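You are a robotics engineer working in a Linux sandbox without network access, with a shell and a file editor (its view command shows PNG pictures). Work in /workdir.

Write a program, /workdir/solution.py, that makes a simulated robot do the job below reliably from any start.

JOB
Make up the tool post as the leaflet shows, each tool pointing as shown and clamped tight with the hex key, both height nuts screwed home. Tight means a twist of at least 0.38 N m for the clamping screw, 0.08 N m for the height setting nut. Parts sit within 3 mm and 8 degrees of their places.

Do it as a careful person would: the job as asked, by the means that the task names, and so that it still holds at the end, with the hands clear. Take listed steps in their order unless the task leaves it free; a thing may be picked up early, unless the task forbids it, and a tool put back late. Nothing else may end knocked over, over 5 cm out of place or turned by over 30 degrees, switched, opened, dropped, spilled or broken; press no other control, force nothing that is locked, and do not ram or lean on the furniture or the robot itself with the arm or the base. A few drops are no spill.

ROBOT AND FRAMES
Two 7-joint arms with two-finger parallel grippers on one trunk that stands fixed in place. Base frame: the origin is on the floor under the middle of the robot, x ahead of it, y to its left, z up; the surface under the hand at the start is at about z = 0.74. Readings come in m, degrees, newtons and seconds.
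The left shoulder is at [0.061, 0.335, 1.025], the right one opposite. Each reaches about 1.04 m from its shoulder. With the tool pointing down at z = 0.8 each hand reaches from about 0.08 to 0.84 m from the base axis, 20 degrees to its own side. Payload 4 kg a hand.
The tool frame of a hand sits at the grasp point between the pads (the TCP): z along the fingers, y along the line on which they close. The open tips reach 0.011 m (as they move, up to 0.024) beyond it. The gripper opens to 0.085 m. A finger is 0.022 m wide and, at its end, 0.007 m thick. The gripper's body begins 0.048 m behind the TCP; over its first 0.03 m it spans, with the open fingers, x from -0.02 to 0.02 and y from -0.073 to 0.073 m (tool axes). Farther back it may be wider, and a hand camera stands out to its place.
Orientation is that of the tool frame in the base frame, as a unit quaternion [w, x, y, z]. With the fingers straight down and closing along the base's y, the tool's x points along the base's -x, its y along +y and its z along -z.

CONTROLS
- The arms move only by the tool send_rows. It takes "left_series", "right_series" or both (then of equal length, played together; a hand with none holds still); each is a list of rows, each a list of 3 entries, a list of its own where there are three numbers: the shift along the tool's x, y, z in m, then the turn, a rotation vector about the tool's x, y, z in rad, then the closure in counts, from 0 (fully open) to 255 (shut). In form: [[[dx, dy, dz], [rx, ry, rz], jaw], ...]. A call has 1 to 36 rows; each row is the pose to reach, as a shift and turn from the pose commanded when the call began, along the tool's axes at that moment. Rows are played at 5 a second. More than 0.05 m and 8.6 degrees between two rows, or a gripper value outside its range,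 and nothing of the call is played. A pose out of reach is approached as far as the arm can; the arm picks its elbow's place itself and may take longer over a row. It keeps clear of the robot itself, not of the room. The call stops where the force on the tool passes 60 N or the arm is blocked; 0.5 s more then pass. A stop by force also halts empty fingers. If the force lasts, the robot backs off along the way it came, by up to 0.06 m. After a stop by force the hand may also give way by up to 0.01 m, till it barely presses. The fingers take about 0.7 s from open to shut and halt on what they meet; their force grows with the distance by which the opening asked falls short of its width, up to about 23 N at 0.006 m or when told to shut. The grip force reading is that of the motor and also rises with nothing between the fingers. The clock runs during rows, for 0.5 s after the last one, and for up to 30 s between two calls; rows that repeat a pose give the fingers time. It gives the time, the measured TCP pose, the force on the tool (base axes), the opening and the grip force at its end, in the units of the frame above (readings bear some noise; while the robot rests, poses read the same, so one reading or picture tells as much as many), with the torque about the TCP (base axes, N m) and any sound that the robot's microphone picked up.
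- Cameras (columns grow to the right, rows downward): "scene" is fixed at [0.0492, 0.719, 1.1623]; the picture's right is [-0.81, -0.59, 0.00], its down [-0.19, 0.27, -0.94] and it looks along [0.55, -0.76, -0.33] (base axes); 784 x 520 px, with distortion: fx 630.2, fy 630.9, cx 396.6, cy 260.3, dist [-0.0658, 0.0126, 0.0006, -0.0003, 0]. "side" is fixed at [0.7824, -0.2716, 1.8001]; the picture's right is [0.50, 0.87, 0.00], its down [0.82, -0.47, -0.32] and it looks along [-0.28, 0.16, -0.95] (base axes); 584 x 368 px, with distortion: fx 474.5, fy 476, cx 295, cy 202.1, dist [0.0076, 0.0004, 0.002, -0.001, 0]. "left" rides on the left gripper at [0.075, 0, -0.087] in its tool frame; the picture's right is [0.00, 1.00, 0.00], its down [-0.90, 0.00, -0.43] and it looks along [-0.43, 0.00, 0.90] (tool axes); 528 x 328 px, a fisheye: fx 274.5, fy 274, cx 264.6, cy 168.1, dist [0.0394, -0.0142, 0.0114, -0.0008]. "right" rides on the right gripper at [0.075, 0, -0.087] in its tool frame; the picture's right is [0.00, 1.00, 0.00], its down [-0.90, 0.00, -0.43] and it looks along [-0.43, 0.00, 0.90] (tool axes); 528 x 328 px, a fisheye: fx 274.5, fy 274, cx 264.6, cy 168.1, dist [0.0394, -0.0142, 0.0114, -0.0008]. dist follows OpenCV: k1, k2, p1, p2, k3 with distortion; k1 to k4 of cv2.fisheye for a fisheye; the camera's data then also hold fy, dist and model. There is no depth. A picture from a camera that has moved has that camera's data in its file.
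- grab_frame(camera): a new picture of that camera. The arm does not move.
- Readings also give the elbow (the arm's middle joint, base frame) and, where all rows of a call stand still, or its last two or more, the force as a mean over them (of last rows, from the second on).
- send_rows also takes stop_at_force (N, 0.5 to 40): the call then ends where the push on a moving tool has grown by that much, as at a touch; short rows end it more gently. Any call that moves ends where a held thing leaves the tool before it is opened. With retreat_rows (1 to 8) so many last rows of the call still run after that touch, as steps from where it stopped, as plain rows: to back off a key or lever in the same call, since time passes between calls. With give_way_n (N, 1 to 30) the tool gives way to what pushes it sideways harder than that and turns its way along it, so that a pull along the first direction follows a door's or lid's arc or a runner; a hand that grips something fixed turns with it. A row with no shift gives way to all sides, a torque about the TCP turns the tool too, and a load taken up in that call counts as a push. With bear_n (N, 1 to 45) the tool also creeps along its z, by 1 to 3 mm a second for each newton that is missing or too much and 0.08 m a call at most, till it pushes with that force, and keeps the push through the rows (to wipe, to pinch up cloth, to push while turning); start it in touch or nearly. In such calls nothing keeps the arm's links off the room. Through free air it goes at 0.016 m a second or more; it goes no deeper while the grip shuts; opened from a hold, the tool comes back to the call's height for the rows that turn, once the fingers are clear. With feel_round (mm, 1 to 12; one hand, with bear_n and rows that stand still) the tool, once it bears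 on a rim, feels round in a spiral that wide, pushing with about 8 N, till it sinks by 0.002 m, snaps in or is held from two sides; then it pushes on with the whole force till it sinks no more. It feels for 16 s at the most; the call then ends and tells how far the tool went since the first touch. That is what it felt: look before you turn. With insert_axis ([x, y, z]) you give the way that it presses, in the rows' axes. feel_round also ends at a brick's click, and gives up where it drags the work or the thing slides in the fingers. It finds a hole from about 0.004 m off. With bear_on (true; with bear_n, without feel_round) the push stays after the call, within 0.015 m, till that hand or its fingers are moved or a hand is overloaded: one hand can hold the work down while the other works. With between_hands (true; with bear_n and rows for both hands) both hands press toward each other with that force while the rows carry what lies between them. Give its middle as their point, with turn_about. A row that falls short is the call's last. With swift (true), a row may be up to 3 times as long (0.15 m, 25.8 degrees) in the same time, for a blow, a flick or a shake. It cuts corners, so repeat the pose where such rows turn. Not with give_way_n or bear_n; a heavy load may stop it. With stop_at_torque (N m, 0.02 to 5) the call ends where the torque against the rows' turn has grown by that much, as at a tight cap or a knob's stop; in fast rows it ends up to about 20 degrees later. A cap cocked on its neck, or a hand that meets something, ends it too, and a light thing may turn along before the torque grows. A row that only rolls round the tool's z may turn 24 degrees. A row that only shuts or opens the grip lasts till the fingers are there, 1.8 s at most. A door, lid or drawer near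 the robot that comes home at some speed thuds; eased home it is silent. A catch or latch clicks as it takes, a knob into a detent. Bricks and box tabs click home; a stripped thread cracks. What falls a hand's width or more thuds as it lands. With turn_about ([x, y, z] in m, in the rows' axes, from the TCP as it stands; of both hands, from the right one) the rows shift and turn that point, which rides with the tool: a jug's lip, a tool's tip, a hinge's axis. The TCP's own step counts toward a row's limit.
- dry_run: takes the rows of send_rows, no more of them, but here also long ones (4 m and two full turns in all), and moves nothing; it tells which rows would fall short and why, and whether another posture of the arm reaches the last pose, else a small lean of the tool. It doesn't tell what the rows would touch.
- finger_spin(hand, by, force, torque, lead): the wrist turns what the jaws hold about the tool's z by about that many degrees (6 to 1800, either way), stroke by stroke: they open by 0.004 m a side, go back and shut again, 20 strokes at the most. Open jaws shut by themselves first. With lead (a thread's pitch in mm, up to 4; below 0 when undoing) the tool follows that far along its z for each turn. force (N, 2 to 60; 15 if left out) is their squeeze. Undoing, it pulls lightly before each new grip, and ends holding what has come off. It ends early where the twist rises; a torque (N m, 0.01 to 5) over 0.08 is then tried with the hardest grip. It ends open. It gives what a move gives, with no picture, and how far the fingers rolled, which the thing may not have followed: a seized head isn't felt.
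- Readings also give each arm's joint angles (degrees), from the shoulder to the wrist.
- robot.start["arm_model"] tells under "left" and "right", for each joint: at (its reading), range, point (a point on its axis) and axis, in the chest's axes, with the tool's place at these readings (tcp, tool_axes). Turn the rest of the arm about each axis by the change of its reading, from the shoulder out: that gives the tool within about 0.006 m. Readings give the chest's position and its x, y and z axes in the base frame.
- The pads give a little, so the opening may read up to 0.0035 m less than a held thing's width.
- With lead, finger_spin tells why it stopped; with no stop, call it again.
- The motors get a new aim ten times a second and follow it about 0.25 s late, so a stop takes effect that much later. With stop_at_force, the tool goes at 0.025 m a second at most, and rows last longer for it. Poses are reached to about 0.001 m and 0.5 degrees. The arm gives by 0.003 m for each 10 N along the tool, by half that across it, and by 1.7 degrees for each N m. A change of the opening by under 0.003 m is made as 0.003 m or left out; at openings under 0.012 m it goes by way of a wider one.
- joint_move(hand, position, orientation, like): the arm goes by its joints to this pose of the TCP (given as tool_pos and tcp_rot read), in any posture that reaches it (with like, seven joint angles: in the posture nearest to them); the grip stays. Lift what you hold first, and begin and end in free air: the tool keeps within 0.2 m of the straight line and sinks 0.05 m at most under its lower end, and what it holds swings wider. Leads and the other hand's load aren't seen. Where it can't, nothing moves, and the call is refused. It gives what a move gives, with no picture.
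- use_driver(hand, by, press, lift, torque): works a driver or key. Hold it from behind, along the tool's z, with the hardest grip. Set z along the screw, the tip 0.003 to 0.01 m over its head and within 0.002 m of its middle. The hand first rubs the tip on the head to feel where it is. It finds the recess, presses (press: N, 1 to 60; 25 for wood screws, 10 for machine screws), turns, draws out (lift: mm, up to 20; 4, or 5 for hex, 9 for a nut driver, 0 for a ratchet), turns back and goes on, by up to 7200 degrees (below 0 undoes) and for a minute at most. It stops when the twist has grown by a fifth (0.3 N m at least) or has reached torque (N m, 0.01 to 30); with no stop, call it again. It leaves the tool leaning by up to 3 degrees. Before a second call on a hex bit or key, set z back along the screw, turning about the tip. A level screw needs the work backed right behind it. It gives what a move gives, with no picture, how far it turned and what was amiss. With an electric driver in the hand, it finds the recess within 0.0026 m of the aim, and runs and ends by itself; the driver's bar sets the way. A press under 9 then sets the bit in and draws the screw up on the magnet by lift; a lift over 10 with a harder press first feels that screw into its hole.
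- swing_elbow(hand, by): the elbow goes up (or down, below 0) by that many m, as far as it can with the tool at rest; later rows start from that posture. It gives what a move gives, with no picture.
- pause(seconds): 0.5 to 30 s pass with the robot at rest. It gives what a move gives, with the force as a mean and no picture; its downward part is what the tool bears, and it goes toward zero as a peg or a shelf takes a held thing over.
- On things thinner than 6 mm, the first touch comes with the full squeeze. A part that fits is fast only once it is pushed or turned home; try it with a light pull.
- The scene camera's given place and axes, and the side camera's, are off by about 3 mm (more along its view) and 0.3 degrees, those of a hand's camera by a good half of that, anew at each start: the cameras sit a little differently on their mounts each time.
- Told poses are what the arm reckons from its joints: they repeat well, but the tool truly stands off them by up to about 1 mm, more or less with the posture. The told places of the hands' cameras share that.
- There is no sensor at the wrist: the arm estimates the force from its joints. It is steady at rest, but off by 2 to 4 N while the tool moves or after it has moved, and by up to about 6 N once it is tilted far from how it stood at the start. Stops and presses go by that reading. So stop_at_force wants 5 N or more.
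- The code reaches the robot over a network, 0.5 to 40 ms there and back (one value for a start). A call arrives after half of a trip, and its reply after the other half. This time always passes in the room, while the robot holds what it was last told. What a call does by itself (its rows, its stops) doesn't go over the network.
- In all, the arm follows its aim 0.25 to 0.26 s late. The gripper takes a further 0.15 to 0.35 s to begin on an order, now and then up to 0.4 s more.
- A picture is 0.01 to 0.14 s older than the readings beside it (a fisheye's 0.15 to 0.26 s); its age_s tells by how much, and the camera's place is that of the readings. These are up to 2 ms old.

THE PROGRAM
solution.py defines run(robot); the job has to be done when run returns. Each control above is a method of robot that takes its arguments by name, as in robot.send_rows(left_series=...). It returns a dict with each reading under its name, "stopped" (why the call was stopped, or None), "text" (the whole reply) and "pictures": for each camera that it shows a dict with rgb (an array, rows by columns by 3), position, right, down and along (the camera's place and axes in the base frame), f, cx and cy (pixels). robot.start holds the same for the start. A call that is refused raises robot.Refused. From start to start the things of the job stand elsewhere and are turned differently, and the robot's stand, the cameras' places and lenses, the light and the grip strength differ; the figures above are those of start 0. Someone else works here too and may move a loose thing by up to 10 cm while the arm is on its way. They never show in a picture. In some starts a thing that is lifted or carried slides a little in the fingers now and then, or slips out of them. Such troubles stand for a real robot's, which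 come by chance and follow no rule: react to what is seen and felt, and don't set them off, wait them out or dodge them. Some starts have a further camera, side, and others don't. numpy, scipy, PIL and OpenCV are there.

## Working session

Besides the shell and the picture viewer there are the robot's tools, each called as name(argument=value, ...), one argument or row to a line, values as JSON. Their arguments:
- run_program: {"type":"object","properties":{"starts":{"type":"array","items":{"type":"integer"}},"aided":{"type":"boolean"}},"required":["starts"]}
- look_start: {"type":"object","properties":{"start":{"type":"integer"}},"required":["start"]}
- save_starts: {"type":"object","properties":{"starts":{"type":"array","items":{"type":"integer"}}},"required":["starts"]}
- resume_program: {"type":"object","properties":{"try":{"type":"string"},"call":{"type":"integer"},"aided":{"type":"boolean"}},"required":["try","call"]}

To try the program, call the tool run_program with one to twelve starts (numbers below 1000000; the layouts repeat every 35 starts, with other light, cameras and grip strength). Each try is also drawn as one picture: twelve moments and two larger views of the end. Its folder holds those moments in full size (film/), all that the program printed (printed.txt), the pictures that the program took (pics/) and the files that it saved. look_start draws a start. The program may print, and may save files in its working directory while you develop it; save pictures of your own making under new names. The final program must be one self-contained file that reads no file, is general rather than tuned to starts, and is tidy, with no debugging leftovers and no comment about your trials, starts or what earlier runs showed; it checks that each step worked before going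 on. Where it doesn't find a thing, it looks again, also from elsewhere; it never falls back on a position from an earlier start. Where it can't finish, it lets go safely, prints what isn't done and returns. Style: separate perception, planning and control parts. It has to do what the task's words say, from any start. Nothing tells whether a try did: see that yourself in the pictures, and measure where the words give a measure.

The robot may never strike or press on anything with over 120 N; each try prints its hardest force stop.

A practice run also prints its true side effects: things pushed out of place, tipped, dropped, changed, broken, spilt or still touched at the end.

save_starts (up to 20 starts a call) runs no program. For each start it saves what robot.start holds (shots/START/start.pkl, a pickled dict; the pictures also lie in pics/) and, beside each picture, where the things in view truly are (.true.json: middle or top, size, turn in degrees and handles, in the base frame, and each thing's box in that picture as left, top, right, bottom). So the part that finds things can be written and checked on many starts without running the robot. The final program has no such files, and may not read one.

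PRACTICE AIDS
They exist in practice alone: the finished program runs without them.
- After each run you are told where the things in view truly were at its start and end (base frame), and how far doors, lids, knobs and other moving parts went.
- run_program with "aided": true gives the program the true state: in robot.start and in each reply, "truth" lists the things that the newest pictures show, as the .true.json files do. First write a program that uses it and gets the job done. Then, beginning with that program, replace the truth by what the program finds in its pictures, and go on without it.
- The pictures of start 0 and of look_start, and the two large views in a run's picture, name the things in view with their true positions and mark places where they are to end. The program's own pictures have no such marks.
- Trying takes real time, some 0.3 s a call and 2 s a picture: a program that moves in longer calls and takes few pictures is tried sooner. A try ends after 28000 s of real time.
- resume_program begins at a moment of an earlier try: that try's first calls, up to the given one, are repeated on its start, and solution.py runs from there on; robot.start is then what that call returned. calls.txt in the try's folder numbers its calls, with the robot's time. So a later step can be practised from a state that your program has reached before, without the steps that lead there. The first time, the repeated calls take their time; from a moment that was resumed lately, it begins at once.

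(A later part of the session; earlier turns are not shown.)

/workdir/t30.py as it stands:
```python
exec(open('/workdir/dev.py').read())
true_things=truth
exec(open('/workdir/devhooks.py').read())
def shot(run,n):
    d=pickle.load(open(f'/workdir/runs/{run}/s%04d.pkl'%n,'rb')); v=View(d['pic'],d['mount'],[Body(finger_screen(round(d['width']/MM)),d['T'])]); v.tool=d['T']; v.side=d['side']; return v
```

```bash
cd /workdir && cat src/30_parts.py
```

```text
# Tints: a range of brightness and a range of warmth.
DARK, COPPER, SILVER = ((-3, -0.15), (-0.4, 0.3)), ((-1, 0.5), (0.55, 2)), ((-0.6, 1.5), (-0.1, 0.35))
WOOD, GOLD = ((-0.3, 2), (0.3, 2)), ((-0.3, 2), (0.55, 3))
BUSY = 0.055


class Kind:
    """A sort of loose part: how many there are, how they look and lie, and the turns that leave them the same."""

    def __init__(self, shape, count, tints, heights, lies, twins=(np.eye(3),), round_=False):
        self.shape, self.name, self.count, self.tints, self.stances = shape, shape.name, count, tints, lies
        self.heights = heights
        self.twins = [turned(np.eye(4), rotation, shape.middle) for rotation in twins]
        self.round = round_
        self.seen = 0.32 if tints is SILVER else 0.42    # close pictures show at least this share of its edges

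    def tinted(self, tints):
        """Whether these tints, one for each view, may be those of such a part."""
        (darkest, brightest), (coldest, warmest) = self.tints
        return len(tints) > 0 and in_range(np.median(tints, 0), ((darkest - 0.4, brightest + 0.1), (coldest - 0.1, warmest + 0.1)))


def leaning(*slants, floors=(0, BOARD_TOP)):
    return [Stance(pitch, roll, floors=floors, leaning=True) for pitch, roll in slants]


PLUNGERS = Kind(PLUNGER, 2, COPPER, (15, 24), [Stance(period=180), Stance(90, period=90), *leaning((30, 0), (0, 30))],
                [rot(Z, a) @ rot(X, b) for a in (0, 180) for b in (0, 90, 180, 270)])
SPINDLES = Kind(SPINDLE, 2, SILVER, (18, 27, 42, 54),
                [Stance(period=60), Stance(82), Stance(180, period=1),
                 *leaning((15, 0), (65, 0), (100, 0))], [rot(Z, 60 * k) for k in range(6)])
HOLDERS = Kind(HOLDER, 2, DARK, (36, 45, 84), [Stance(), Stance(90), Stance(-90), Stance(roll=90), Stance(roll=-90), *leaning(
    (16, 0), (-16, 0), (0, 9), (0, -9), (75, 0), (-75, 0), (105, 0), (-105, 0), floors=(0, 5))])
TOOLS = Kind(TOOL, 2, DARK, (12, 21, 27), [Stance(floors=(0, BOARD_TOP, 16)), *leaning((7, 0), (-7, 0), (15, 0))])
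SCREWS = Kind(SCREW, 4, SILVER, (9, 18, 27, 39), [Stance(period=1), Stance(180, period=1),
                                                  Stance(82), *leaning((60, 0), (105, 0))], round_=True)
NUTS = Kind(NUT, 2, SILVER, (21, 30, 39), [Stance(period=1), Stance(180, period=1), Stance(98),
                                           *leaning((20, 0), (75, 0), (115, 0))], round_=True)
KEYS = Kind(KEY, 1, DARK, (6, 15, 21), [Stance(roll=roll, floors=(0, BOARD_TOP, 16)) for roll in (90, -90)]
            + leaning((0, 80), (0, 100), (0, -80), (0, -100), floors=(0, 8)))
KINDS = (HOLDERS, TOOLS, KEYS, NUTS, SPINDLES, PLUNGERS, SCREWS)


class Part(Body):
    def __init__(self, kind, T):
        super().__init__(kind.shape, T)
        self.kind, self.match, self.evidence = kind, 0.0, 0.0
        self.seat = None    # where on the block it has been fitted
        self.views = []     # close views of it as it lies now
        self.failures = collections.Counter()    # of the grasps that were tried on it


def best_views(views, body, count, others=()):
    """The views that show most of a body."""
    points = apply(body.T, body.shape.middle + 0.5 * (body.shape.skin[::max(1, len(body.shape.skin) // 12)] - body.shape.middle))
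    worth = []
    for view in views:
        seen = view.contains(view.project(points))
        seen[seen] = ~view.hidden(points[seen], others)
        worth.append(seen.mean() / np.linalg.norm(view.eye - body.middle) ** 2)
    return [views[k] for k in np.argsort(worth)[::-1][:count] if worth[k] > 0.3 * max(worth)]


def refit(body, views, shift_mm, turn_degrees, others=(), reaches=(4, 2.5, 1.5), slack=0.3):
    """Fit a body to the views; gives the covariance. The cameras may give way by `slack` millimetres meanwhile."""
    moves = Freedom(pose(body.middle), shift_mm, turn_degrees)
    links = [Link(body, view, [moves], [Freedom(None, slack, slack / 10)], others) for view in views]
    spread = adjust(links, reaches)[:6, :6] if links else np.eye(6)
    body.match, body.evidence = agreement(body, views, others)
    for link in links:
        link.view.T = link.view_start
    return spread


def flat_pose(part, others, bench):
    """The pose near its own in which a part lies flat on the bench, on a board or in a socket; None if it leans."""
    up = part.T[2, :3]
    ups = [twin[:3, :3] @ stance.rotation[2] for stance in part.kind.stances if not stance.leaning for twin in part.kind.twins]
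    if part.kind is TOOLS:
        ups += [Y, -Y]
    if part.kind.tints is SILVER:
        ups = [math.hypot(*u[:2]) * level(heading(up)) + u[2] * Z for u in ups]
    nearest = min(ups, key=lambda u: angle(u, up))
    T = turned(part.T, spin(swing(part.T[:3, :3] @ nearest, Z)), part.middle)
    floors = [SOCKET_FLOOR] if socketed(T, others) else [0, BOARD_TOP, 16]
    drops = bench + MM * np.array(floors) - apply(T, part.shape.corners)[:, 2].min()
    drop = drops[np.argmin(abs(drops))]
    return shifted(T, drop * Z) if angle(nearest, up) < 7 and abs(drop) < 0.003 else None


def refine(part, views, others, bench):
    """Fit a part to close views, lying flat unless it looks clearly better otherwise."""
    free = Part(part.kind, part.T)
    refit(free, views, 2, 4, others, (6, 4, 2.5, 1.5))
    flats = [Part(part.kind, T) for T in (flat_pose(part, others, bench), flat_pose(free, others, bench)) if T is not None]
    for flat in flats:
        refit(flat, views, (2, 2, 0.1), (0.1, 0.1, 4), others, (5, 3, 1.5))
    doubt = 0.08 if borne(free, others, bench, 0.0015) else 0.4
    best = max([free, *flats], key=lambda p: p.match - doubt * (p is free))
    sunk = max(0.0, bench - apply(best.T, part.shape.corners)[:, 2].min())
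    part.T = shifted(best.T, sunk * Z)
    part.match = best.match if sunk < 0.003 else agreement(part, views, others)[0]


def locate(part, views, others, bench):
    """Refine a part's pose, also from starts round about it, lest the fit cling to a shadow or to a wrong slant."""
    starts = [shifted(part.T, 0.006 * level(azimuth)) for azimuth in range(0, 360, 60)]
    refine(part, views, others, bench)
    for _ in range(3):
        if part.match < (0.55 if part.kind.tints is SILVER else 0.65):
            starts += [turned(part.T, rot(axis, turn), part.middle) for axis in part.T[:3, :3].T for turn in (-20, 20)]
            starts += [shifted(part.T, 0.008 * sign * unit(part.middle - view.eye)) for view in views[:2] for sign in BOTH]
            starts += [part.T @ pose(rotation=rot(Z, turn)) for turn in (-70, -45, 45, 70) if part.kind is KEYS]
        rivals, starts = [Part(part.kind, T) for T in starts], []
        for rival in rivals:
            refine(rival, views, others, bench)
        best = max([part, *rivals], key=lambda fit: fit.match + 0.03 * (fit is part) + 0.2 * borne(fit, others, bench, 0.004))
        if best is part:
            break
        part.T = best.T
        refine(part, views, others, bench)


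def gauge_grip(part, tool, grasp, grip, views, others, shift_mm=(0.4, 0.7, 0.25), swing_degrees=0.5):
    """Fit a held part to pictures, from a guess of its pose in the tool frame.

    The shifts are level between the pads, across them, and down. The part's size in a picture may not set its distance.
    """
    fit = Part(part.kind, tool @ grip)
    moves = Freedom(pose(apply(fit.T, grasp.point), frame(downhill(tool), tool[:3, 1])), shift_mm, (0.5, swing_degrees, 0.7))
    links = [Link(fit, view, [moves], [Freedom(pose(view.eye, frame(fit.middle - view.eye, tool[:3, 1])), (0, 0, 3), 0)],
                  others) for view in views]
    adjust(links, (5, 3, 2, 1.5))
    fit.match = agreement(fit, views, others)[0]
    for link in links:
        link.view.T = link.view_start
    return fit


def downhill(tool):
    """The steepest way down in the plane of the pads."""
    return unit(tool[2, 1] * tool[:3, 1] - Z)


def gauge_slide(part, tool, grasp, grip, views, others):
    """The likeliest fit of a held part that has slid down between the pads, or swung about them."""
    fits = []
    for drop, turn in itertools.product((0, 3, 6, 9), (0, -6, 6, -13, 13, -22, 22)):
        slid = shifted(turned(grip, rot(Y, turn), apply(grip, grasp.point)), drop * MM * downhill(tool) @ tool[:3, :3])
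        fits.append(gauge_grip(part, tool, grasp, slid, views, others, (0.5, 0.7, 1.2), 2))
        fits[-1].match -= 0.004 * abs(turn)
    return max(fits, key=lambda fit: fit.match)


def find_head(view, T):
    """The middle of the top of a screw that stands about at the pose T; None if the view does not show it."""
    top = Body(SCREW_TOP, T)
    refit(top, [view], (1.5, 1.5, 0.01), 0.01, (), (5, 3, 2, 1.5), slack=0.01)
    return apply(top.T, 0.028 * Z) if top.match > 0.5 else None


def find_turn(view, T):
    """By how much the head of a spindle is turned from the pose T; 30 degrees, the most, if the view does not show it."""
    tops = [Body(SPINDLE_TOP, T @ pose(rotation=rot(Z, yaw))) for yaw in (-20, 0, 20)]
    for top in tops:
        refit(top, [view], (1.5, 1.5, 0.01), (0.01, 0.01, 12), (), (5, 3, 2, 1.5))
    best = max(tops, key=lambda top: top.match)
    note('turn', wrap(6 * heading((inverse(T) @ best.T)[:3, 0])) / 6, best.match)
    return wrap(6 * heading((inverse(T) @ best.T)[:3, 0])) / 6 if best.match > 0.45 else 30


def find_key_tip(views, guess):
    """Where the key's dark end stands out beyond the pads, in the tool frame and level with the guess; or None."""
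    corners = np.array([(1.73, -3, -12), (1.73, -3, 0), (3.46, 0, 0), (1.73, 3, 0), (1.73, 3, -12)]) * MM
    rim = np.linspace(corners[:-1], corners[1:], 10, axis=1)[:, 1:-1]
    pads = np.linspace([(11, -4.1, 8), (11, 4.1, 8)], [(11, -4.1, 22), (11, 4.1, 22)], 8, axis=1) * MM
    outward = np.array([-Y, level(-30), level(30), Y, -Y, Y])[:, None] * 0.6 * MM
    tips = guess + grid_points((-0.004, 0.004), (-0.0025, 0.0025), 0.1 * MM, 0).reshape(-1, 1, 1, 3)
    points, scores = np.concatenate([tips + rim, tips * Y + pads], 1), 0
    for view in views:
        outer, inner = (view.sample(view.tint, view.project(apply(view.tool, points + s * outward)).reshape(len(tips), -1, 2))
                        for s in BOTH)
        scores = scores + (outer - inner)[..., 0].clip(-0.5, 0.8).reshape(points.shape[:3]).mean(2) / len(views)
    best = scores.sum(1).argmax()
    note('tip', tips[best, 0, 0] / MM, scores[best])
    return tips[best, 0, 0] if scores[best, 1:3].mean() > 0.2 else None


def agreement(body, views, others=()):
    """The share of a body's edges that the pictures show, and their length in millimetres beyond chance."""
    traces = [Trace(body, view, 2, others) for view in views]
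    fresh = [view.fresh[tuple(np.round(t.pixels).astype(int).T[::-1])] for view, t in zip(views, traces)]
    total = sum(t.length @ f for t, f in zip(traces, fresh))
    if total < 20:
        return 0.0, 0.0
    share = sum(t.match() * f @ t.length for t, f in zip(traces, fresh)) / total
    return share, (share - 0.3) * np.mean([f.sum() for f in fresh]) * body.shape.step / MM


def tint_of(body, views, others=()):
    """The tint of a body's surface in each view that shows it."""
    tints = []
    for view in views:
        points = apply(body.T, body.shape.skin)
        points = points[view.contains(view.project(points))]
        points = points[~view.hidden(points, [body, *others])]
        if len(points) > 3:
            tints.append(np.median(view.sample(view.tint, view.project(points)[None])[0], 0))
    return np.array(tints).reshape(-1, 2)


def overlap(a, b):
    """How deep two bodies reach into each other; below zero, the gap between them."""
    if np.linalg.norm(a.middle - b.middle) > a.shape.radius + b.shape.radius + 0.005:
        return -0.005
    points = apply(inverse(b.T) @ a.T, a.shape.bulk)
    depth = -b.shape.depth(points)
    for hole in b.shape.holes:
        depth = np.minimum(depth, hole.depth(points))
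    return depth.max()


def borne(body, others, bench, play):
    """Whether a body rests on something and reaches into nothing, give or take the play."""
    deepest = max(bench - apply(body.T, body.shape.corners)[:, 2].min(), *[overlap(body, other) for other in others])
    return abs(deepest) < play


def find_fixture(relief, views, shape, cells, yaws, others=()):
    """A thing that stands flat on the bench at one of the cells; None if there is none."""
    bodies = []
    for T, _ in search(relief, shape, Stance(floors=[0]), cells, 3, yaws):
        bodies.append(Body(shape, pose(np.r_[T[:2, 3], relief.bench], rot(Z, heading(T[:3, 0])))))
        refit(bodies[-1], best_views(views, bodies[-1], 5, others), (3, 3, 0.3), (0, 0, 2), others)
    best = max(bodies, key=lambda body: body.match, default=None)
    return best if best and best.match > 0.35 else None


def insert_shows(tool, views, others):
    """Above zero if the views show a golden spot where this pose of a tool has its insert, below zero if they don't."""
    vote = 0.0
    for view in views:
        points = apply(tool.T, INSERT)
        points = points[view.contains(view.project(points))]
        points = points[~view.hidden(points, [tool, *others])]
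        if len(points) > 2:
            gold = view.sample(view.warm_spots, view.project(points)[None])[0]
            vote += len(points) / len(INSERT) * (2 * np.clip(gold / 0.25, 0, 1).mean() - 1)
    return vote


def settle_tool(tool, views, others):
    """Tell which end of a tool is the point and which face bears the gold insert."""
    variants = []
    for flip, roll in itertools.product((0, 180), (0, 90, 180, 270)):
        T = tool.T @ turned(np.eye(4), rot(Z, flip) @ rot(X, roll), TOOL.middle)
        slid = [Body(TOOL_TIPS, T @ pose(x * MM * X)) for x in np.arange(-12, 13, 1.5)]
        variant = Part(TOOLS, max(slid, key=lambda tips: agreement(tips, views[:3], others)[0]).T)
        refit(variant, views, 1.5, 2, others, (3, 1.5))
        worth = variant.match + agreement(Body(TOOL_TIPS, variant.T), views, others)[0]
        variants.append((worth + 0.3 * np.clip(insert_shows(variant, views, others), -1.5, 1.5), variant))
    tool.T = max(variants, key=lambda item: item[0])[1].T


def explain(kinds, relief, views, cells, others):
    """The part that best explains what is seen above a patch of cells, or None."""
    best = None
    for slanted in (False, True):
        for kind in kinds:
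            for stance in (s for s in kind.stances if s.leaning == slanted):
                most = 1 if stance.period < 100 else 4 if kind.tints is SILVER and not slanted else 2
                for T, _ in search(relief, kind.shape, stance, cells, most,
                                   possible=lambda T: borne(Body(kind.shape, T), others, relief.bench, 0.0035)):
                    part = Part(kind, T)
                    shown = best_views(views, part, 5, others)
                    refit(part, shown, stance.shift_mm, stance.turn_degrees, others)
                    part.worth = part.evidence * part.match * (0.8 if slanted else 1)
                    if (part.match > 0.42 and (best is None or part.worth > best.worth)
                            and borne(part, others, relief.bench, 0.003) and kind.tinted(tint_of(part, shown, others))):
                        best = part
        if best and best.match > (0.55 if best.kind.tints is SILVER else 0.7):
            break
    if best and best.kind is TOOLS:
        settle_tool(best, best_views(views, best, 6, others), others)
    return best


def sockets_of(body):
    """The sockets of a board: the kind of part that each takes, and the pose of that part in it."""
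    return [(SPINDLES if bore > 10 else SCREWS, body.T @ pose(np.array([SOCKET_X, side * y, SOCKET_FLOOR]) * MM))
            for side, shape in BOARDS.items() if body.shape is shape for y, _, _, bore in SOCKETS]


def socketed(T, bodies):
    """Whether a part at this pose stands in a socket of one of the bodies."""
    return any(np.linalg.norm((T - socket)[:2, 3]) < 0.004 for body in bodies for _, socket in sockets_of(body))


def in_sockets(board, views, others):
    """The parts that stand in the sockets of a board."""
    for kind, T in sockets_of(board):
        parts = [Part(kind, T @ pose(rotation=rot(Z, yaw))) for yaw in ((0,) if kind.round else (0, 15, 30, 45))]
        shown = [] if any(overlap(parts[0], o) > 0.002 for o in others) else best_views(views, parts[0], 5, others)
        for part in parts:
            refit(part, shown, (0.7, 0.7, 0.3), (0.5, 0.5, 8), others)
        part = max(parts, key=lambda p: p.match)
        if part.match > 0.45 and kind.tinted(tint_of(part, shown, others)):
            yield part


def find_parts(wanted, views, known, bench, low, high, areas=(), tops=()):
    """Find so many parts of each kind, the large ones first; they may lie on slabs or on the shapes of `tops`."""
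    for view in views:
        view.discount([])
    found = [part for board in known for part in in_sockets(board, views, known)
             if wanted.get(part.kind) and between(part.middle, low, high)]
    for group, radius in (((HOLDERS, TOOLS, KEYS), 0.06), ((PLUNGERS,), 0.016), ((NUTS, SPINDLES, SCREWS), 0.02)):
        counts = {kind: wanted.get(kind, 0) - sum(p.kind is kind for p in found) for kind in group}
        counts = {kind: count for kind, count in counts.items() if count > 0}
        if counts:
            for view in views:
                view.discount([*known, *found], areas, tops)
            storeys = 30 if HOLDERS in counts and high[1] - low[1] < 0.5 else 20    # a dropped holder may stand on end
            found += find_group(counts, radius, Relief(views, bench, low, high, storeys), views, [*known, *found], tops)
    if wanted.get(KEYS) and not any(part.kind is KEYS and part.match > 0.72 for part in found):
        rest = [part for part in found if part.kind is not KEYS]
        key = find_key(views, [*known, *rest], bench, low, high, areas)
        found = [*rest, key] if key else [part for part in found if part in rest or part.match > 0.55]
    for view in views:
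        view.discount([])
    return found


def find_group(counts, radius, relief, views, known, tops):
    """Find parts of kinds that look alike, in patches of that radius, from the busiest on."""
    kinds, parts = list(counts), []
    cells = relief.cells(sorted({h for kind in kinds for h in kind.heights}), kinds[0].tints, BUSY, round(radius / 0.003))
    cells = cells[outside(cells, [body for body in known if body.shape not in SLABS and not tops])]
    for _ in range(2 * sum(counts.values()) + 8):
        if not len(cells) or all(sum(p.kind is k and p.match > 0.5 for p in parts) >= counts[k] for k in kinds):
            break
        weights = relief.busy_at(cells)
        crowd = cKDTree(cells).query_ball_point(cells, radius / 3)
        distance = np.linalg.norm(cells - cells[np.argmax([weights[near].sum() for near in crowd])], axis=1)
        part = explain(kinds, relief, views, cells[distance < radius], [*known, *parts])
        keep = distance > radius / 2
        if part:
            parts.append(part)
            keep = (distance > radius / 10) & outside(cells, [part], radius / 3)
        cells = cells[keep]
    parts.sort(key=lambda part: -part.worth)
    return [part for kind in kinds for part in [p for p in parts if p.kind is kind][:counts[kind]]]


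def outside(cells, bodies, margin=0.004):
    """Which cells of the bench lie clear of the bodies, as seen from above."""
    clear = np.ones(len(cells), bool)
    for body in bodies:
        clear &= cKDTree(apply(body.T, body.shape.skin)[:, :2]).query(cells[:, :2])[0] > margin
    return clear
```

```bash
cd /workdir && cat pr.sh; W=200 ./pr.sh 051_start25 495 640 | head -80
```

```text
#!/bin/bash
# usage: pr.sh run [from to]  -> condensed printout
awk -v a=${2:-0} -v b=${3:-99999} '{n=($1=="#"||$1=="==")?$2:$1; if(n ~ /^[0-9]+$/) c=n} c>=a && c<=b' runs/$1/log.txt | uniq | sed -e 's/  */ /g' -e 's/np.float64//g' -e 's/array//g' | cut -c1-${W:-200}
 495 took 13.2 13.0 25.5 0.48 
 497 gauge [-0.46 0.42 -0.09] [-0.24 -0.17 0. ] 0.75 TRUE [0.13 0.3 0.69] yaw -90.0 -147 tilt 0 0.3 
 497 plan screw 0.25 place l g0 tilt0
 501 block [ 0.12 -0.79 -0. ] 0.76 
 501 gauge [ 0.61 -0.46 0.13] [ 0.2 0.12 -0. ] 0.74 TRUE [-0.28 -0.36 0.21] yaw -153.0 150 tilt 0 0.4 
INJECTED drop of screw [0.629, -0.052, 0.824]
fit the near left screw: a screw is not where it should be
== 505 fit the near left screw 1 t 731.0 wall 880 cpu 112
 526 found [] {'screw': 1} 
 # 530 768.2 send_rows ['stopped in row 2 (right hand): force'] [-1.3 1.3 0.2]
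 531 height -2.86 [-0.2 2.5 2. ] 
 536 block [-0.5 0.43 -0. ] 0.73 
 # 537 777.1 send_rows ['stopped in row 6 (right hand): force'] [-0.6 1.7 2.3]
 # 538 778.5 send_rows ['stopped in row 3 (right hand): force'] [-1.8 0.5 1.9]
 # 539 780.8 finger_spin ['fingers rolled: 0.0', 'strokes: 0', 'stopped: the jaws are shut, and hold nothing'] [-0.6 1.6 0.1]
 544 height -4.36 [0.5 1.2 2.7] 
fit the near left screw: a screw is not where it should be
 546 DRIFT near left screw [-7.3 -4.9 7. 0. ]
== 546 fit the near left screw 2 t 787.7 wall 926 cpu 116
 566 found [] {'screw': 1} 
 581 found on block [] 
 634 found [] {'screw': 1} 
 639 height -3.06 [-1.4 1.2 7.4] 
fit the near left screw: a screw is not where it should be
```

```bash
cd /workdir && cat t44.py t74.py t34.py; ls runs/051_start25/ | head; ls runs/051_start25/pics | sed -n 1,400p | awk -F_ '$1>=500 && $1<=640' | tr '\n' ' '
```

```text
exec(open('/workdir/t34.py').read())
run=sys.argv[1]; ns=list(map(int,sys.argv[2:])); ims=[]
have=sorted(int(f[-8:-4]) for f in glob.glob(f'runs/{run}/s*.pkl'))
for n in ns:
    n=min(have,key=lambda h:abs(h-n)); im=shot(run,n).rgb[:,:,::-1].copy(); im=(255*(im/255.)**0.75).astype(np.uint8); cv2.putText(im,str(n),(3,14),0,0.5,(0,255,255),1); ims.append(im)
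while len(ims)%3: ims.append(ims[0]*0)
cv2.imwrite('v/a.png',np.vstack([np.hstack(ims[i:i+3]) for i in range(0,len(ims),3)]))
exec(open('/workdir/t34.py').read())
run=sys.argv[1]; c=np.array(eval(sys.argv[2])); half=float(sys.argv[3]); ims=[]
for v in allshots(run,int(sys.argv[4]),int(sys.argv[5]))[:12]:
    uv=v.project(c[None])[0]; h=half*274/np.linalg.norm(v.eye-c); s=190/h
    im=cv2.warpAffine(v.rgb[:,:,::-1].copy(),np.array([[s,0,190-s*uv[0]],[0,s,190-s*uv[1]]]),(380,380),flags=cv2.INTER_CUBIC); im=(255*(im/255.)**0.75).astype(np.uint8)
    cv2.putText(im,str(getattr(v,'number','')),(3,14),0,0.5,(0,255,255),1); ims.append(im)
while len(ims)%4: ims.append(ims[0]*0)
cv2.imwrite('v/a.png',np.vstack([np.hstack(ims[i:i+4]) for i in range(0,len(ims),4)]))
exec(open('/workdir/t30.py').read())
def topmap(job, focus=None, half=0.12, name=None):
    t=job.terrain(); c=np.round((focus[:2]-t.ORIGIN)/MM).astype(int); h=int(half/MM)
    top=t.top[c[0]-h:c[0]+h,c[1]-h:c[1]+h][::-1,::-1]
    im=cv2.applyColorMap((np.sqrt(((top-BENCH)/0.09).clip(0,1))*255).astype(np.uint8),cv2.COLORMAP_VIRIDIS)
    return cv2.resize(im,(400,400),interpolation=cv2.INTER_NEAREST)
def why(job,part,goal):
    P=Planner(job.arms, job.terrain([part]), part, goal, job.rests_for(part))
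    c,s=P.solve(); print(c,desc(s))
    for h,(arm,g) in enumerate(P.holds):
        if np.isfinite(P.strains[h,0].min()):
            k=P.strains[h,0].argmin(); T=P._tools(g,0)[k]; f,hd=(apply(T,p) for p in hand_points(round(g.width/MM))); f2,hd2=(apply(T,p) for p in hand_points(round(g.width/MM)+7))
            print(arm.side,h%len(GRASPS[part.kind]),g.point*1e3,round(P.strains[h,0,k],2),P._check_stand(h,0)[0],np.round(np.array([P.terrain.gap(f,1),P.terrain.gap(hd,3),P.terrain.gap(f2,1),P.terrain.gap(hd2,3)])*1e3,1))
def allshots(run,lo=0,hi=99999): return [shot(run,int(f[-8:-4])) for f in sorted(glob.glob(f'runs/{run}/s*.pkl')) if lo<=int(f[-8:-4])<=hi]
c0000.state
c0076.state
c0077.state
c0135.state
c0216.state
c0241.state
c0267.state
c0274.state
c0326.state
c0356.state
503_right.json 503_right.png 522_right.json 522_right.png 523_scene.json 523_scene.png 528_left.json 528_left.png 531_left.json 531_left.png 535_left.json 535_left.png 539_left.json 539_left.png 543_left.json 543_left.png 547_scene.json 547_scene.png 552_right.json 552_right.png 555_right.json 555_right.png 558_right.json 558_right.png 562_right.json 562_right.png 565_right.json 565_right.png 568_right.json 568_right.png 579_right.json 579_right.png 589_scene.json 589_scene.png 593_right.json 593_right.png 596_right.json 596_right.png 599_right.json 599_right.png 603_right.json 603_right.png 606_right.json 606_right.png 609_right.json 609_right.png 612_right.json 612_right.png 615_right.json 615_right.png 618_right.json 618_right.png 621_right.json 621_right.png 624_right.json 624_right.png 630_left.json 630_left.png 633_left.json 633_left.png 
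```

```bash
cd /workdir && cat src/27_relief.py src/12_shapes.py
```

```text
class Relief:
    """What several views from above tell together, on a grid over the bench.

    `edges` holds for each storey the level edges on which the views agree (directions as double angles), `tint` their
    mean tint, and `busy` how much they disagree at the height of the bench and the boards: there something stands.
    """

    CELL, STOREY, SPAN = 1.25 * MM, 3 * MM, 260
    ONE = 2048    # to save memory, the grids hold whole numbers, of which so many make one

    def __init__(self, views, bench, low, high, storeys=29):
        self.bench, self.origin = bench, np.array([low[0], low[1], bench])
        size = np.ceil((np.array(high[:2]) - low[:2]) / self.CELL).astype(int)
        self.edges = np.zeros((storeys, *size, 2), np.int16)
        self.tint = np.zeros((storeys, *(size + 1) // 2, 2), np.int16)    # on every other cell
        self.busy = self._gather([view for view in views if view.eye[2] > bench + 0.13])
        self.soft = np.empty_like(self.edges)
        for soft, edges in zip(self.soft, self.edges):
            soft[:] = cv2.GaussianBlur(edges, (0, 0), 1.0)

    def _gather(self, views):
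        """Fill the grids with the means over the views; gives how much the views disagree."""
        weights = np.full(self.edges.shape[:3], round(0.05 * self.ONE), np.int16)
        moments = {floor: np.zeros((*weights.shape[1:], 4), np.float32) for floor in (0, round(BOARD_TOP * MM / self.STOREY))}
        for view in views:
            *sheets, detail = self._from_above(view)
            for total, sheet, stride in zip((self.edges, self.tint, weights), sheets, (1, 2, 1)):
                sheet = np.round(sheet * self.ONE).astype(np.int16)
                for storey, layer in enumerate(total):
                    self._add(layer, sheet, view, storey, stride)
            for storey, total in moments.items():
                self._add(total, detail, view, storey)
        for edges, tint, weight in zip(self.edges, self.tint, weights[..., None]):
            edges[:], tint[:] = np.round(edges * (self.ONE / weight)), np.round(tint * (self.ONE / weight[::2, ::2]))
        spreads = [cv2.blur((second - first ** 2 / (w + 1e-6)) / (w - ww / (w + 1e-6) + 0.05), (9, 9))
                   for w, first, second, ww in (np.moveaxis(m, -1, 0) for m in moments.values())]
        return np.sqrt(np.minimum(*spreads).clip(0))

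    def _add(self, total, sheet, view, storey, stride=1):
        scale = (view.eye[2] - self.bench - storey * self.STOREY) / self.SPAN / self.CELL / stride
        offset = (view.eye - self.origin)[:2] / self.CELL / stride - scale * self.SPAN
        (x0, y0), (x1, y1) = np.clip([offset, offset + 2 * scale * self.SPAN], 0, total.shape[:2]).astype(int)
        if x1 > x0 and y1 > y0:
            matrix = np.array([[scale, 0, offset[1] - y0], [0, scale, offset[0] - x0]])
            total[x0:x1, y0:y1] += cv2.warpAffine(sheet, matrix, (y1 - y0, x1 - x0))

    def _from_above(self, view):
        """The picture as if taken straight down, as weighted edges, weighted tint, the weight, and fine detail."""
        rays = grid_points(*[(-self.SPAN, self.SPAN + 1)] * 2, 1, -self.SPAN).astype(np.float32) / self.SPAN
        height = view.eye[2] - self.bench
        pixels = np.vstack([view.project(view.eye + height * strip).astype(np.float32) for strip in np.array_split(rays, 10)])
        some = view.eye + height * rays[5::10, 5::10]
        covered = view.hidden(some.reshape(-1, 3)).reshape(some.shape[:2]).astype(np.uint8)
        free = view.contains(pixels) & (cv2.resize(cv2.dilate(covered, np.ones((3, 3))), pixels.shape[:2]) == 0)
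        flat, tint = view.sample(view.smooth, pixels), view.sample(view.tint, pixels)
        fresh = free * view.sample(view.fresh.astype(np.float32), pixels)
        gx, gy = (cv2.Sobel(flat, cv2.CV_32F, *order, scale=0.25) for order in ((0, 1), (1, 0)))
        double = ((gy ** 2 - gx ** 2).sum(2) - 2j * (gx * gy).sum(2)) / (flat.mean(2) + 20)
        peak = cv2.dilate(abs(double), np.ones((5, 5)))
        double *= fresh * abs(double) / (peak + 1e-6) / (peak + 8 * view.faint ** 2)
        steep = (-unit(rays)[..., 2] ** 3).astype(np.float32)
        weight = free * steep ** 2
        lines = np.dstack([double.real, double.imag]) * weight[..., None]
        lines = cv2.GaussianBlur(lines, (0, 0), 0.8) - cv2.GaussianBlur(lines, (0, 0), 3)    # soft shadows drop out
        shades = cv2.GaussianBlur(tint * weight[..., None], (0, 0), 1.3)
        fresh = cv2.erode(fresh, np.ones((3, 3)))
        fine, broad = (cv2.GaussianBlur(tint[..., 0] * fresh, (0, 0), s) / (cv2.GaussianBlur(fresh, (0, 0), s) + 1e-4)
                       for s in (1.0, 4.5))
        detail, w = fine - broad, fresh * steep
        return lines, shades, weight, np.dstack([w, w * detail, w * detail ** 2, w * w])

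    def cells(self, heights, tints, busy, reach=7):
        """Points of the bench above which there is such a tint at one of the heights, and something stands near."""
        storeys = [round(height * MM / self.STOREY) for height in heights]
        fits = np.any([in_range(self.tint[storey] / self.ONE, tints) for storey in storeys if storey < len(self.tint)], 0)
        index = 2 * np.argwhere(fits & (cv2.dilate(self.busy, np.ones((reach, reach))) > busy)[::2, ::2])
        return self.origin + np.c_[index * self.CELL, np.zeros(len(index))]

    def busy_at(self, cells):
        return self.busy.take(self._steps(cells - self.origin))

    def front_edge(self, before):
        """The x of the bench's front edge: the longest line across the grid before that x."""
        lines = self.edges[0, :round((before - self.origin[0]) / self.CELL), :, 0].mean(1)
        return self.origin[0] + self.CELL * np.argmin(lines)

    def _steps(self, points):
        nx, ny = self.busy.shape
        return np.round(points / [self.CELL, self.CELL, self.STOREY]).astype(int) @ [ny, 1, nx * ny]

    def _read(self, field, index):
        return field.reshape(-1, 2).take(index, 0, mode='clip').astype(np.float32).view(np.complex64)[..., 0]

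    def scan(self, sketch, T, cells):
        """The score of a sketch, at the pose T moved to each of the cells."""
        points, directions = sketch.at(T)
        index = self._steps(cells - self.origin)[:, None] + self._steps(points)
        return (self._read(self.soft, index) @ directions).real / self.ONE

    def climb(self, sketch, T, shift_mm, turn_degrees):
        """The best pose near T, by an ever narrower random search, and its score."""
        random = np.random.default_rng(0)
        for width in np.geomspace(1, 0.15, 6):
            draws = random.normal(size=(160, 6)) * width * np.r_[np.array(shift_mm) * MM, np.radians(turn_degrees)]
            draws[0] = 0
            middle = apply(T, sketch.middle)
            poses = np.tile(T, (len(draws), 1, 1))
            poses[:, :3, :3] = Rotation.from_rotvec(draws[:, 3:]).as_matrix() @ T[:3, :3]
            poses[:, :3, 3] = middle + draws[:, :3] - poses[:, :3, :3] @ sketch.middle
            points, directions = sketch.at(poses)
            points[..., 2] = points[..., 2].clip(self.bench)
            field = self.soft if width > 0.4 else self.edges
            scores = (self._read(field, self._steps(points - self.origin)) * directions).sum(1).real / self.ONE
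            T = poses[scores.argmax()]
        return T, scores.max()


def in_range(tint, tints):
    (darkest, brightest), (coldest, warmest) = tints
    return (darkest < tint[..., 0]) & (tint[..., 0] < brightest) & (coldest < tint[..., 1]) & (tint[..., 1] < warmest)


class Sketch:
    """The level edges of a shape as they are seen from above, in one of the ways it can lie."""

    def __init__(self, shape, rotation, most=90, below=np.inf):
        eyes = [(Z + lean * level(a)) @ rotation + shape.middle for a, lean in ((0, 0), *((a, 0.3) for a in (45, 135, 225, 315)))]
        walls = []
        for solid in (s for s in shape.solids if isinstance(s, Round)):
            outline = solid.outline(eyes[0], shape.step)
            inward = (solid.middle - outline) * [1, 1, 0]
            walls += [outline, outline + 0.6 * inward + 0.92 * solid.radius * unit(rotation[2] * [1, 1, 0])]    # the gleam
        points = np.vstack([shape.edge_points, *walls])
        tangents = np.vstack([shape.edge_tangents, np.tile(Z, (len(points) - len(shape.edge_points), 1))])
        weights = np.mean([~shape.hides(points, eye) for eye in eyes], 0) * (1 - (tangents @ rotation[2]) ** 2)
        keep = np.flatnonzero((weights > 0.25) & (points @ rotation[2] < below))
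        keep = keep[np.linspace(0, len(keep) - 1, min(most, len(keep))).astype(int)]
        self.points, self.tangents, self.weights = points[keep], tangents[keep], weights[keep] / weights[keep].sum()
        self.middle = shape.middle

    def at(self, T):
        back = np.swapaxes(T[..., :3, :3], -1, -2)
        tangents = self.tangents @ back
        doubles = np.exp(-2j * np.arctan2(tangents[..., 1], tangents[..., 0])) * self.weights
        return self.points @ back + T[..., None, :3, 3], doubles.astype(np.complex64)


def resting(shape, rotation, floor):
    """The pose of a shape so turned, with its middle over the origin and its lowest corner at the floor."""
    return pose(np.r_[-(rotation @ shape.middle)[:2], floor - (shape.corners @ rotation[2]).min()], rotation)


class Stance:
    """A way to lie, up to the yaw: flat on one of some floors, or leaning at about such a slant."""

    def __init__(self, pitch=0, roll=0, period=360, floors=(0, BOARD_TOP), leaning=False):
        self.rotation, self.period = rot(Y, pitch) @ rot(X, roll), period
        self.floors, self.leaning = np.array(floors) * MM, leaning
        self.shift_mm, self.turn_degrees = ((2, 2, 2), (6, 6, 4)) if leaning else ((2, 2, 0.4), (0.5, 0.5, 4))


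@functools.cache
def sketch_of(shape, stance):
    return Sketch(shape, stance.rotation, below=0.08 if shape is LEAFLET else np.inf)


def search(relief, shape, stance, cells, most, yaws=range(360), possible=lambda T: True):
    """The likeliest poses of a shape in a stance above the cells, with their scores."""
    sketch = sketch_of(shape, stance)
    size = np.linalg.norm((sketch.points - shape.middle) @ stance.rotation[:2].T, axis=1).max()
    yaws = yaws[:stance.period:max(1, round(math.degrees(3.5 * MM / size)))]
    found = []
    for floor in stance.floors:
        poses = [resting(shape, rot(Z, yaw) @ stance.rotation, floor) for yaw in yaws]
        scores = np.array([relief.scan(sketch, T, cells) for T in poses])
        for _ in range(most):
            i, k = np.unravel_index(scores.argmax(), scores.shape)
            if scores[i, k] > 0.015:
                T, score = relief.climb(sketch, shifted(poses[i], cells[k]), stance.shift_mm, stance.turn_degrees)
                found += [(T, score)] * bool(possible(T))
            scores[np.ix_(abs(wrap(np.array(yaws) - yaws[i])) < 40, np.linalg.norm(cells - cells[k], axis=1) < 0.0035)] = 0
    return sorted(found, key=lambda item: -item[1])[:most]
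BOTH = (1, -1)
BLOCK_TOP, HOLDER_HEIGHT, BOARD_TOP = 76, 37.5, 9

# The block: x runs along the tools, the dovetails are at +y and -y, z = 0 is the bench.
BLOCK = Shape('block', [
    prism([(a * x, b * y) for a in BOTH for b in BOTH for x, y in ((60, 80), (55, 85))], 0, 14),
    box(-37.7, 37.7, -69.8, 69.8, 14, 30), box(-41.9, 41.9, -41.9, 41.9, 30, BLOCK_TOP), hexagon(14.8, BLOCK_TOP, 83),
    *[prism([(-16.4, s * 41.9), (16.4, s * 41.9), (22.5, s * 50.9), (-22.5, s * 50.9)], 30, BLOCK_TOP) for s in BOTH]],
    [*[Round(15, 56, BLOCK_TOP, 0, s * 21) for s in BOTH],
     *[box(-8.3, 8.3, s * 30, s * 50.9, 45.7, 62.3) for s in BOTH]], step=3, skin_step=4)

# The holder: the groove is at -x, the slot for the tool at +x.
STUD_X, HOLE_X, HOLE_Y, SLOT_FLOOR = -4, 8.5, 26, 8.7
HOLDER = Shape('holder', [
    box(-8.4, 0, -42, 42, 0, HOLDER_HEIGHT), box(0, 17.5, -42, 42, 0, SLOT_FLOOR),
    box(0, 17.5, -42, 42, 23.7, HOLDER_HEIGHT), Round(7.3, HOLDER_HEIGHT, 55, STUD_X),
    *[prism([(-17.5, s * 17.6), (-8.4, s * 23.5), (-8.4, s * 42), (-17.5, s * 42)], 0, HOLDER_HEIGHT) for s in BOTH]],
    [Round(8.5, 30, HOLDER_HEIGHT, HOLE_X, s * HOLE_Y) for s in BOTH], step=2)

# The tool: its point is at +x, with the gold insert on top.
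TOOL = Shape('tool', [box(-54, 43.7, -5.9, 5.9, 0, 12), prism([(43.7, -5.9), (43.7, 5.9), (52.5, 0)], 0, 12),
                      prism([(43.7, -4.9), (43.7, 4.9), (54, 0)], 12, 13)], step=2, middle=(0, 0, 6))
TOOL_ENDS = Shape('ends', TOOL.solids, [box(-51.5, 36, -9, 9, -3, 16)], step=1.2, middle=(0, 0, 6))    # outside its holder
TOOL_TIPS = Shape('tips', TOOL.solids, [box(-50, 41, -9, 9, -3, 16)], step=1.2, middle=(0, 0, 6))
INSERT = np.array([(x, side * 0.45 * (54 - x), 13) for x in (45.5, 47.5, 49.5, 51.5) for side in (0, 1, -1)]) * MM
PLUNGER = Shape('plunger', [box(-9.9, 9.9, -7.9, 7.9, 0, 15.9)])
PLUNGER_FACE = np.array([(-9.9, y, z) for y in (-3, 0, 3) for z in (5, 8, 11)]) * MM
SPINDLE = Shape('spindle', [Round(13.9, 0.4, 28), Round(21.4, 28, 31.6), hexagon(13.9, 31.6, 43.7)])
SPINDLE_TOP = Shape('top', [hexagon(13.9, 43.5, 43.7)], step=0.8)
SCREW = Shape('screw', [Round(7, 0.3, 20), Round(12.7, 20, 28)], [Round(6.6, 24, 28)], step=1.2)
SCREW_TOP = Shape('top', [Round(12.9, 27.9, 28)], step=0.8)
NUT = Shape('nut', [Round(29.5, 0, 4), Round(15.3, 4, 19.2), Round(21.8, 19.2, 31)], [Round(9.4, 0, 31)])


def hex_bar(*stations):
    """Pieces of a hexagonal bar that lies in the x-z plane, through stations (x, z, its direction there)."""
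    rings = [[(x - r * math.sin(math.radians(a)), y, z + r * math.cos(math.radians(a))) for r, y in polygon(6, 6.9)]
             for x, z, a in stations]
    return [Solid(a + b) for a, b in zip(rings, rings[1:])]


# The hex key: the long arm runs up z from its tip, the short arm along +x.
KEY = Shape('key', hex_bar((0, 0, 90), (0, 82.3, 90), (1.3, 87, 60), (4.7, 90.4, 30), (9.4, 91.7, 0), (32.7, 91.7, 0)),
            step=2, skin_step=2.5, middle=(0, 0, 55))
KEY_LINE = np.array([*[(0, 0, z) for z in range(3, 84, 4)], (1.3, 0, 87), (4.7, 0, 90.4),
                     *[(x, 0, 91.7) for x in range(9, 32, 2)]]) * MM
REST = Shape('rest', [box(-65, 65, -35, 35, 0, 8), *[box(x - 4, x + 4, -30, 30, 8, 16) for x in (-42.3, 42.3)]],
             step=3, skin_step=4)

SOCKETS = ((-50, 24, 39, 15), (5, 16.5, 31, 8.4), (55, 16.5, 31, 8.4))    # y, diameter, top, bore
SOCKET_X, SOCKET_FLOOR = -25, 11


def board_shape(side):
    cradles = [box(x - 4, x + 4, side * (20 + y0), side * (20 + y1), z0, z1) for x in (30, 90)
               for y0, y1, z0, z1 in ((-11.3, 11.3, BOARD_TOP, 16), (-11.3, -6.5, 16, 19.5), (6.5, 11.3, 16, 19.5))]
    return Shape('board', [box(-115, 115, -85, 85, 0, BOARD_TOP), *cradles,
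                           *[Round(d, BOARD_TOP, top, SOCKET_X, side * y) for y, d, top, _ in SOCKETS]],
                 [Round(bore, BOARD_TOP, top, SOCKET_X, side * y) for y, _, top, bore in SOCKETS], step=3, skin_step=4)


BOARDS = {side: board_shape(side) for side in BOTH}
SLABS = (REST, *BOARDS.values())

# The leaflet stands on its lower edge and leans back, towards +x.
LEAFLET_UP = rot(Y, 32) @ Z
LEAFLET = Shape('leaflet', [Solid([up * LEAFLET_UP + y * Y + back * X
                                   for up in (0, 305) for y in (-215, 215) for back in (0, 1.5)])], step=6, skin_step=8,
                middle=(0, 0, 0))
LEAFLET_STAND = Shape('stand', [Solid([(x, y, z) for y in (-170, 170) for x, z in ((5, 0), (170, 0), (90, 130))])],
                      step=20, skin_step=8)


def tip_reach(width):
    """How far the finger tips stand beyond the TCP at an opening (both in millimetres)."""
    return math.sqrt(57.5 ** 2 - (width / 2 - 5.5) ** 2) - 33


def pad_solids(width):
    tip = tip_reach(width)
    return [box(-11, 11, s * width / 2, s * (width / 2 + 7), tip - 37.5, tip) for s in BOTH]


@functools.cache
def hand_shape(width):
    """The gripper, its camera and the wrist in the tool frame, at an opening in whole millimetres."""
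    h, tip = width / 2, tip_reach(width)
    backs = [box(-8, 8, s * (h + 7), s * (h + 13), tip - 37.5, tip - 6) for s in BOTH]
    links = [Solid([(a * x, s * y, z) for a in BOTH for x, y, z in (
        (15, h, tip - 36), (15, h + 15, tip - 34), (15, h + 36, tip - 39), (19, 69 + h / 7, -62),
        (20, 69 + h / 7, -92), (20, 6, -62), (20, 6, -92))]) for s in BOTH]
    return Shape('hand', [*pad_solids(width), *backs, *links, box(-20, 20, -40, 40, -104, -46), Round(80, -150, -102),
                          box(-58, -30, -22, 22, -121, -82), box(36, 97, -16, 16, -126, -82),
                          box(30, 82, -48, 48, -175, -142), Round(96, -350, -150)], step=50, skin_step=10)


@functools.cache
def finger_screen(width):
    """The fingers, a little enlarged, as they stand in their camera's way."""
    h, tip = width / 2, tip_reach(width)
    return Shape('fingers', [solid for s in BOTH for solid in (
        box(-12, 12, s * (h + 0.3), s * (h + 15), tip - 38, tip + 1),
        Solid([(a * x, s * y, z) for a in BOTH for x, y, z in (
            (16, h - 1, tip - 34), (16, h + 16, tip - 31), (17, h + 39, tip - 37), (21, 78, -62), (21, 5, -62))]))],
        step=50, skin_step=50)
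```

```bash
cd /workdir && python3 t74.py 051_start25 "0.625,-0.055,0.81" 0.07 505 582; cat t30.py | head -60
```

```text
exec(open('/workdir/dev.py').read())
true_things=truth
exec(open('/workdir/devhooks.py').read())
def shot(run,n):
    d=pickle.load(open(f'/workdir/runs/{run}/s%04d.pkl'%n,'rb')); v=View(d['pic'],d['mount'],[Body(finger_screen(round(d['width']/MM)),d['T'])]); v.tool=d['T']; v.side=d['side']; return v
```

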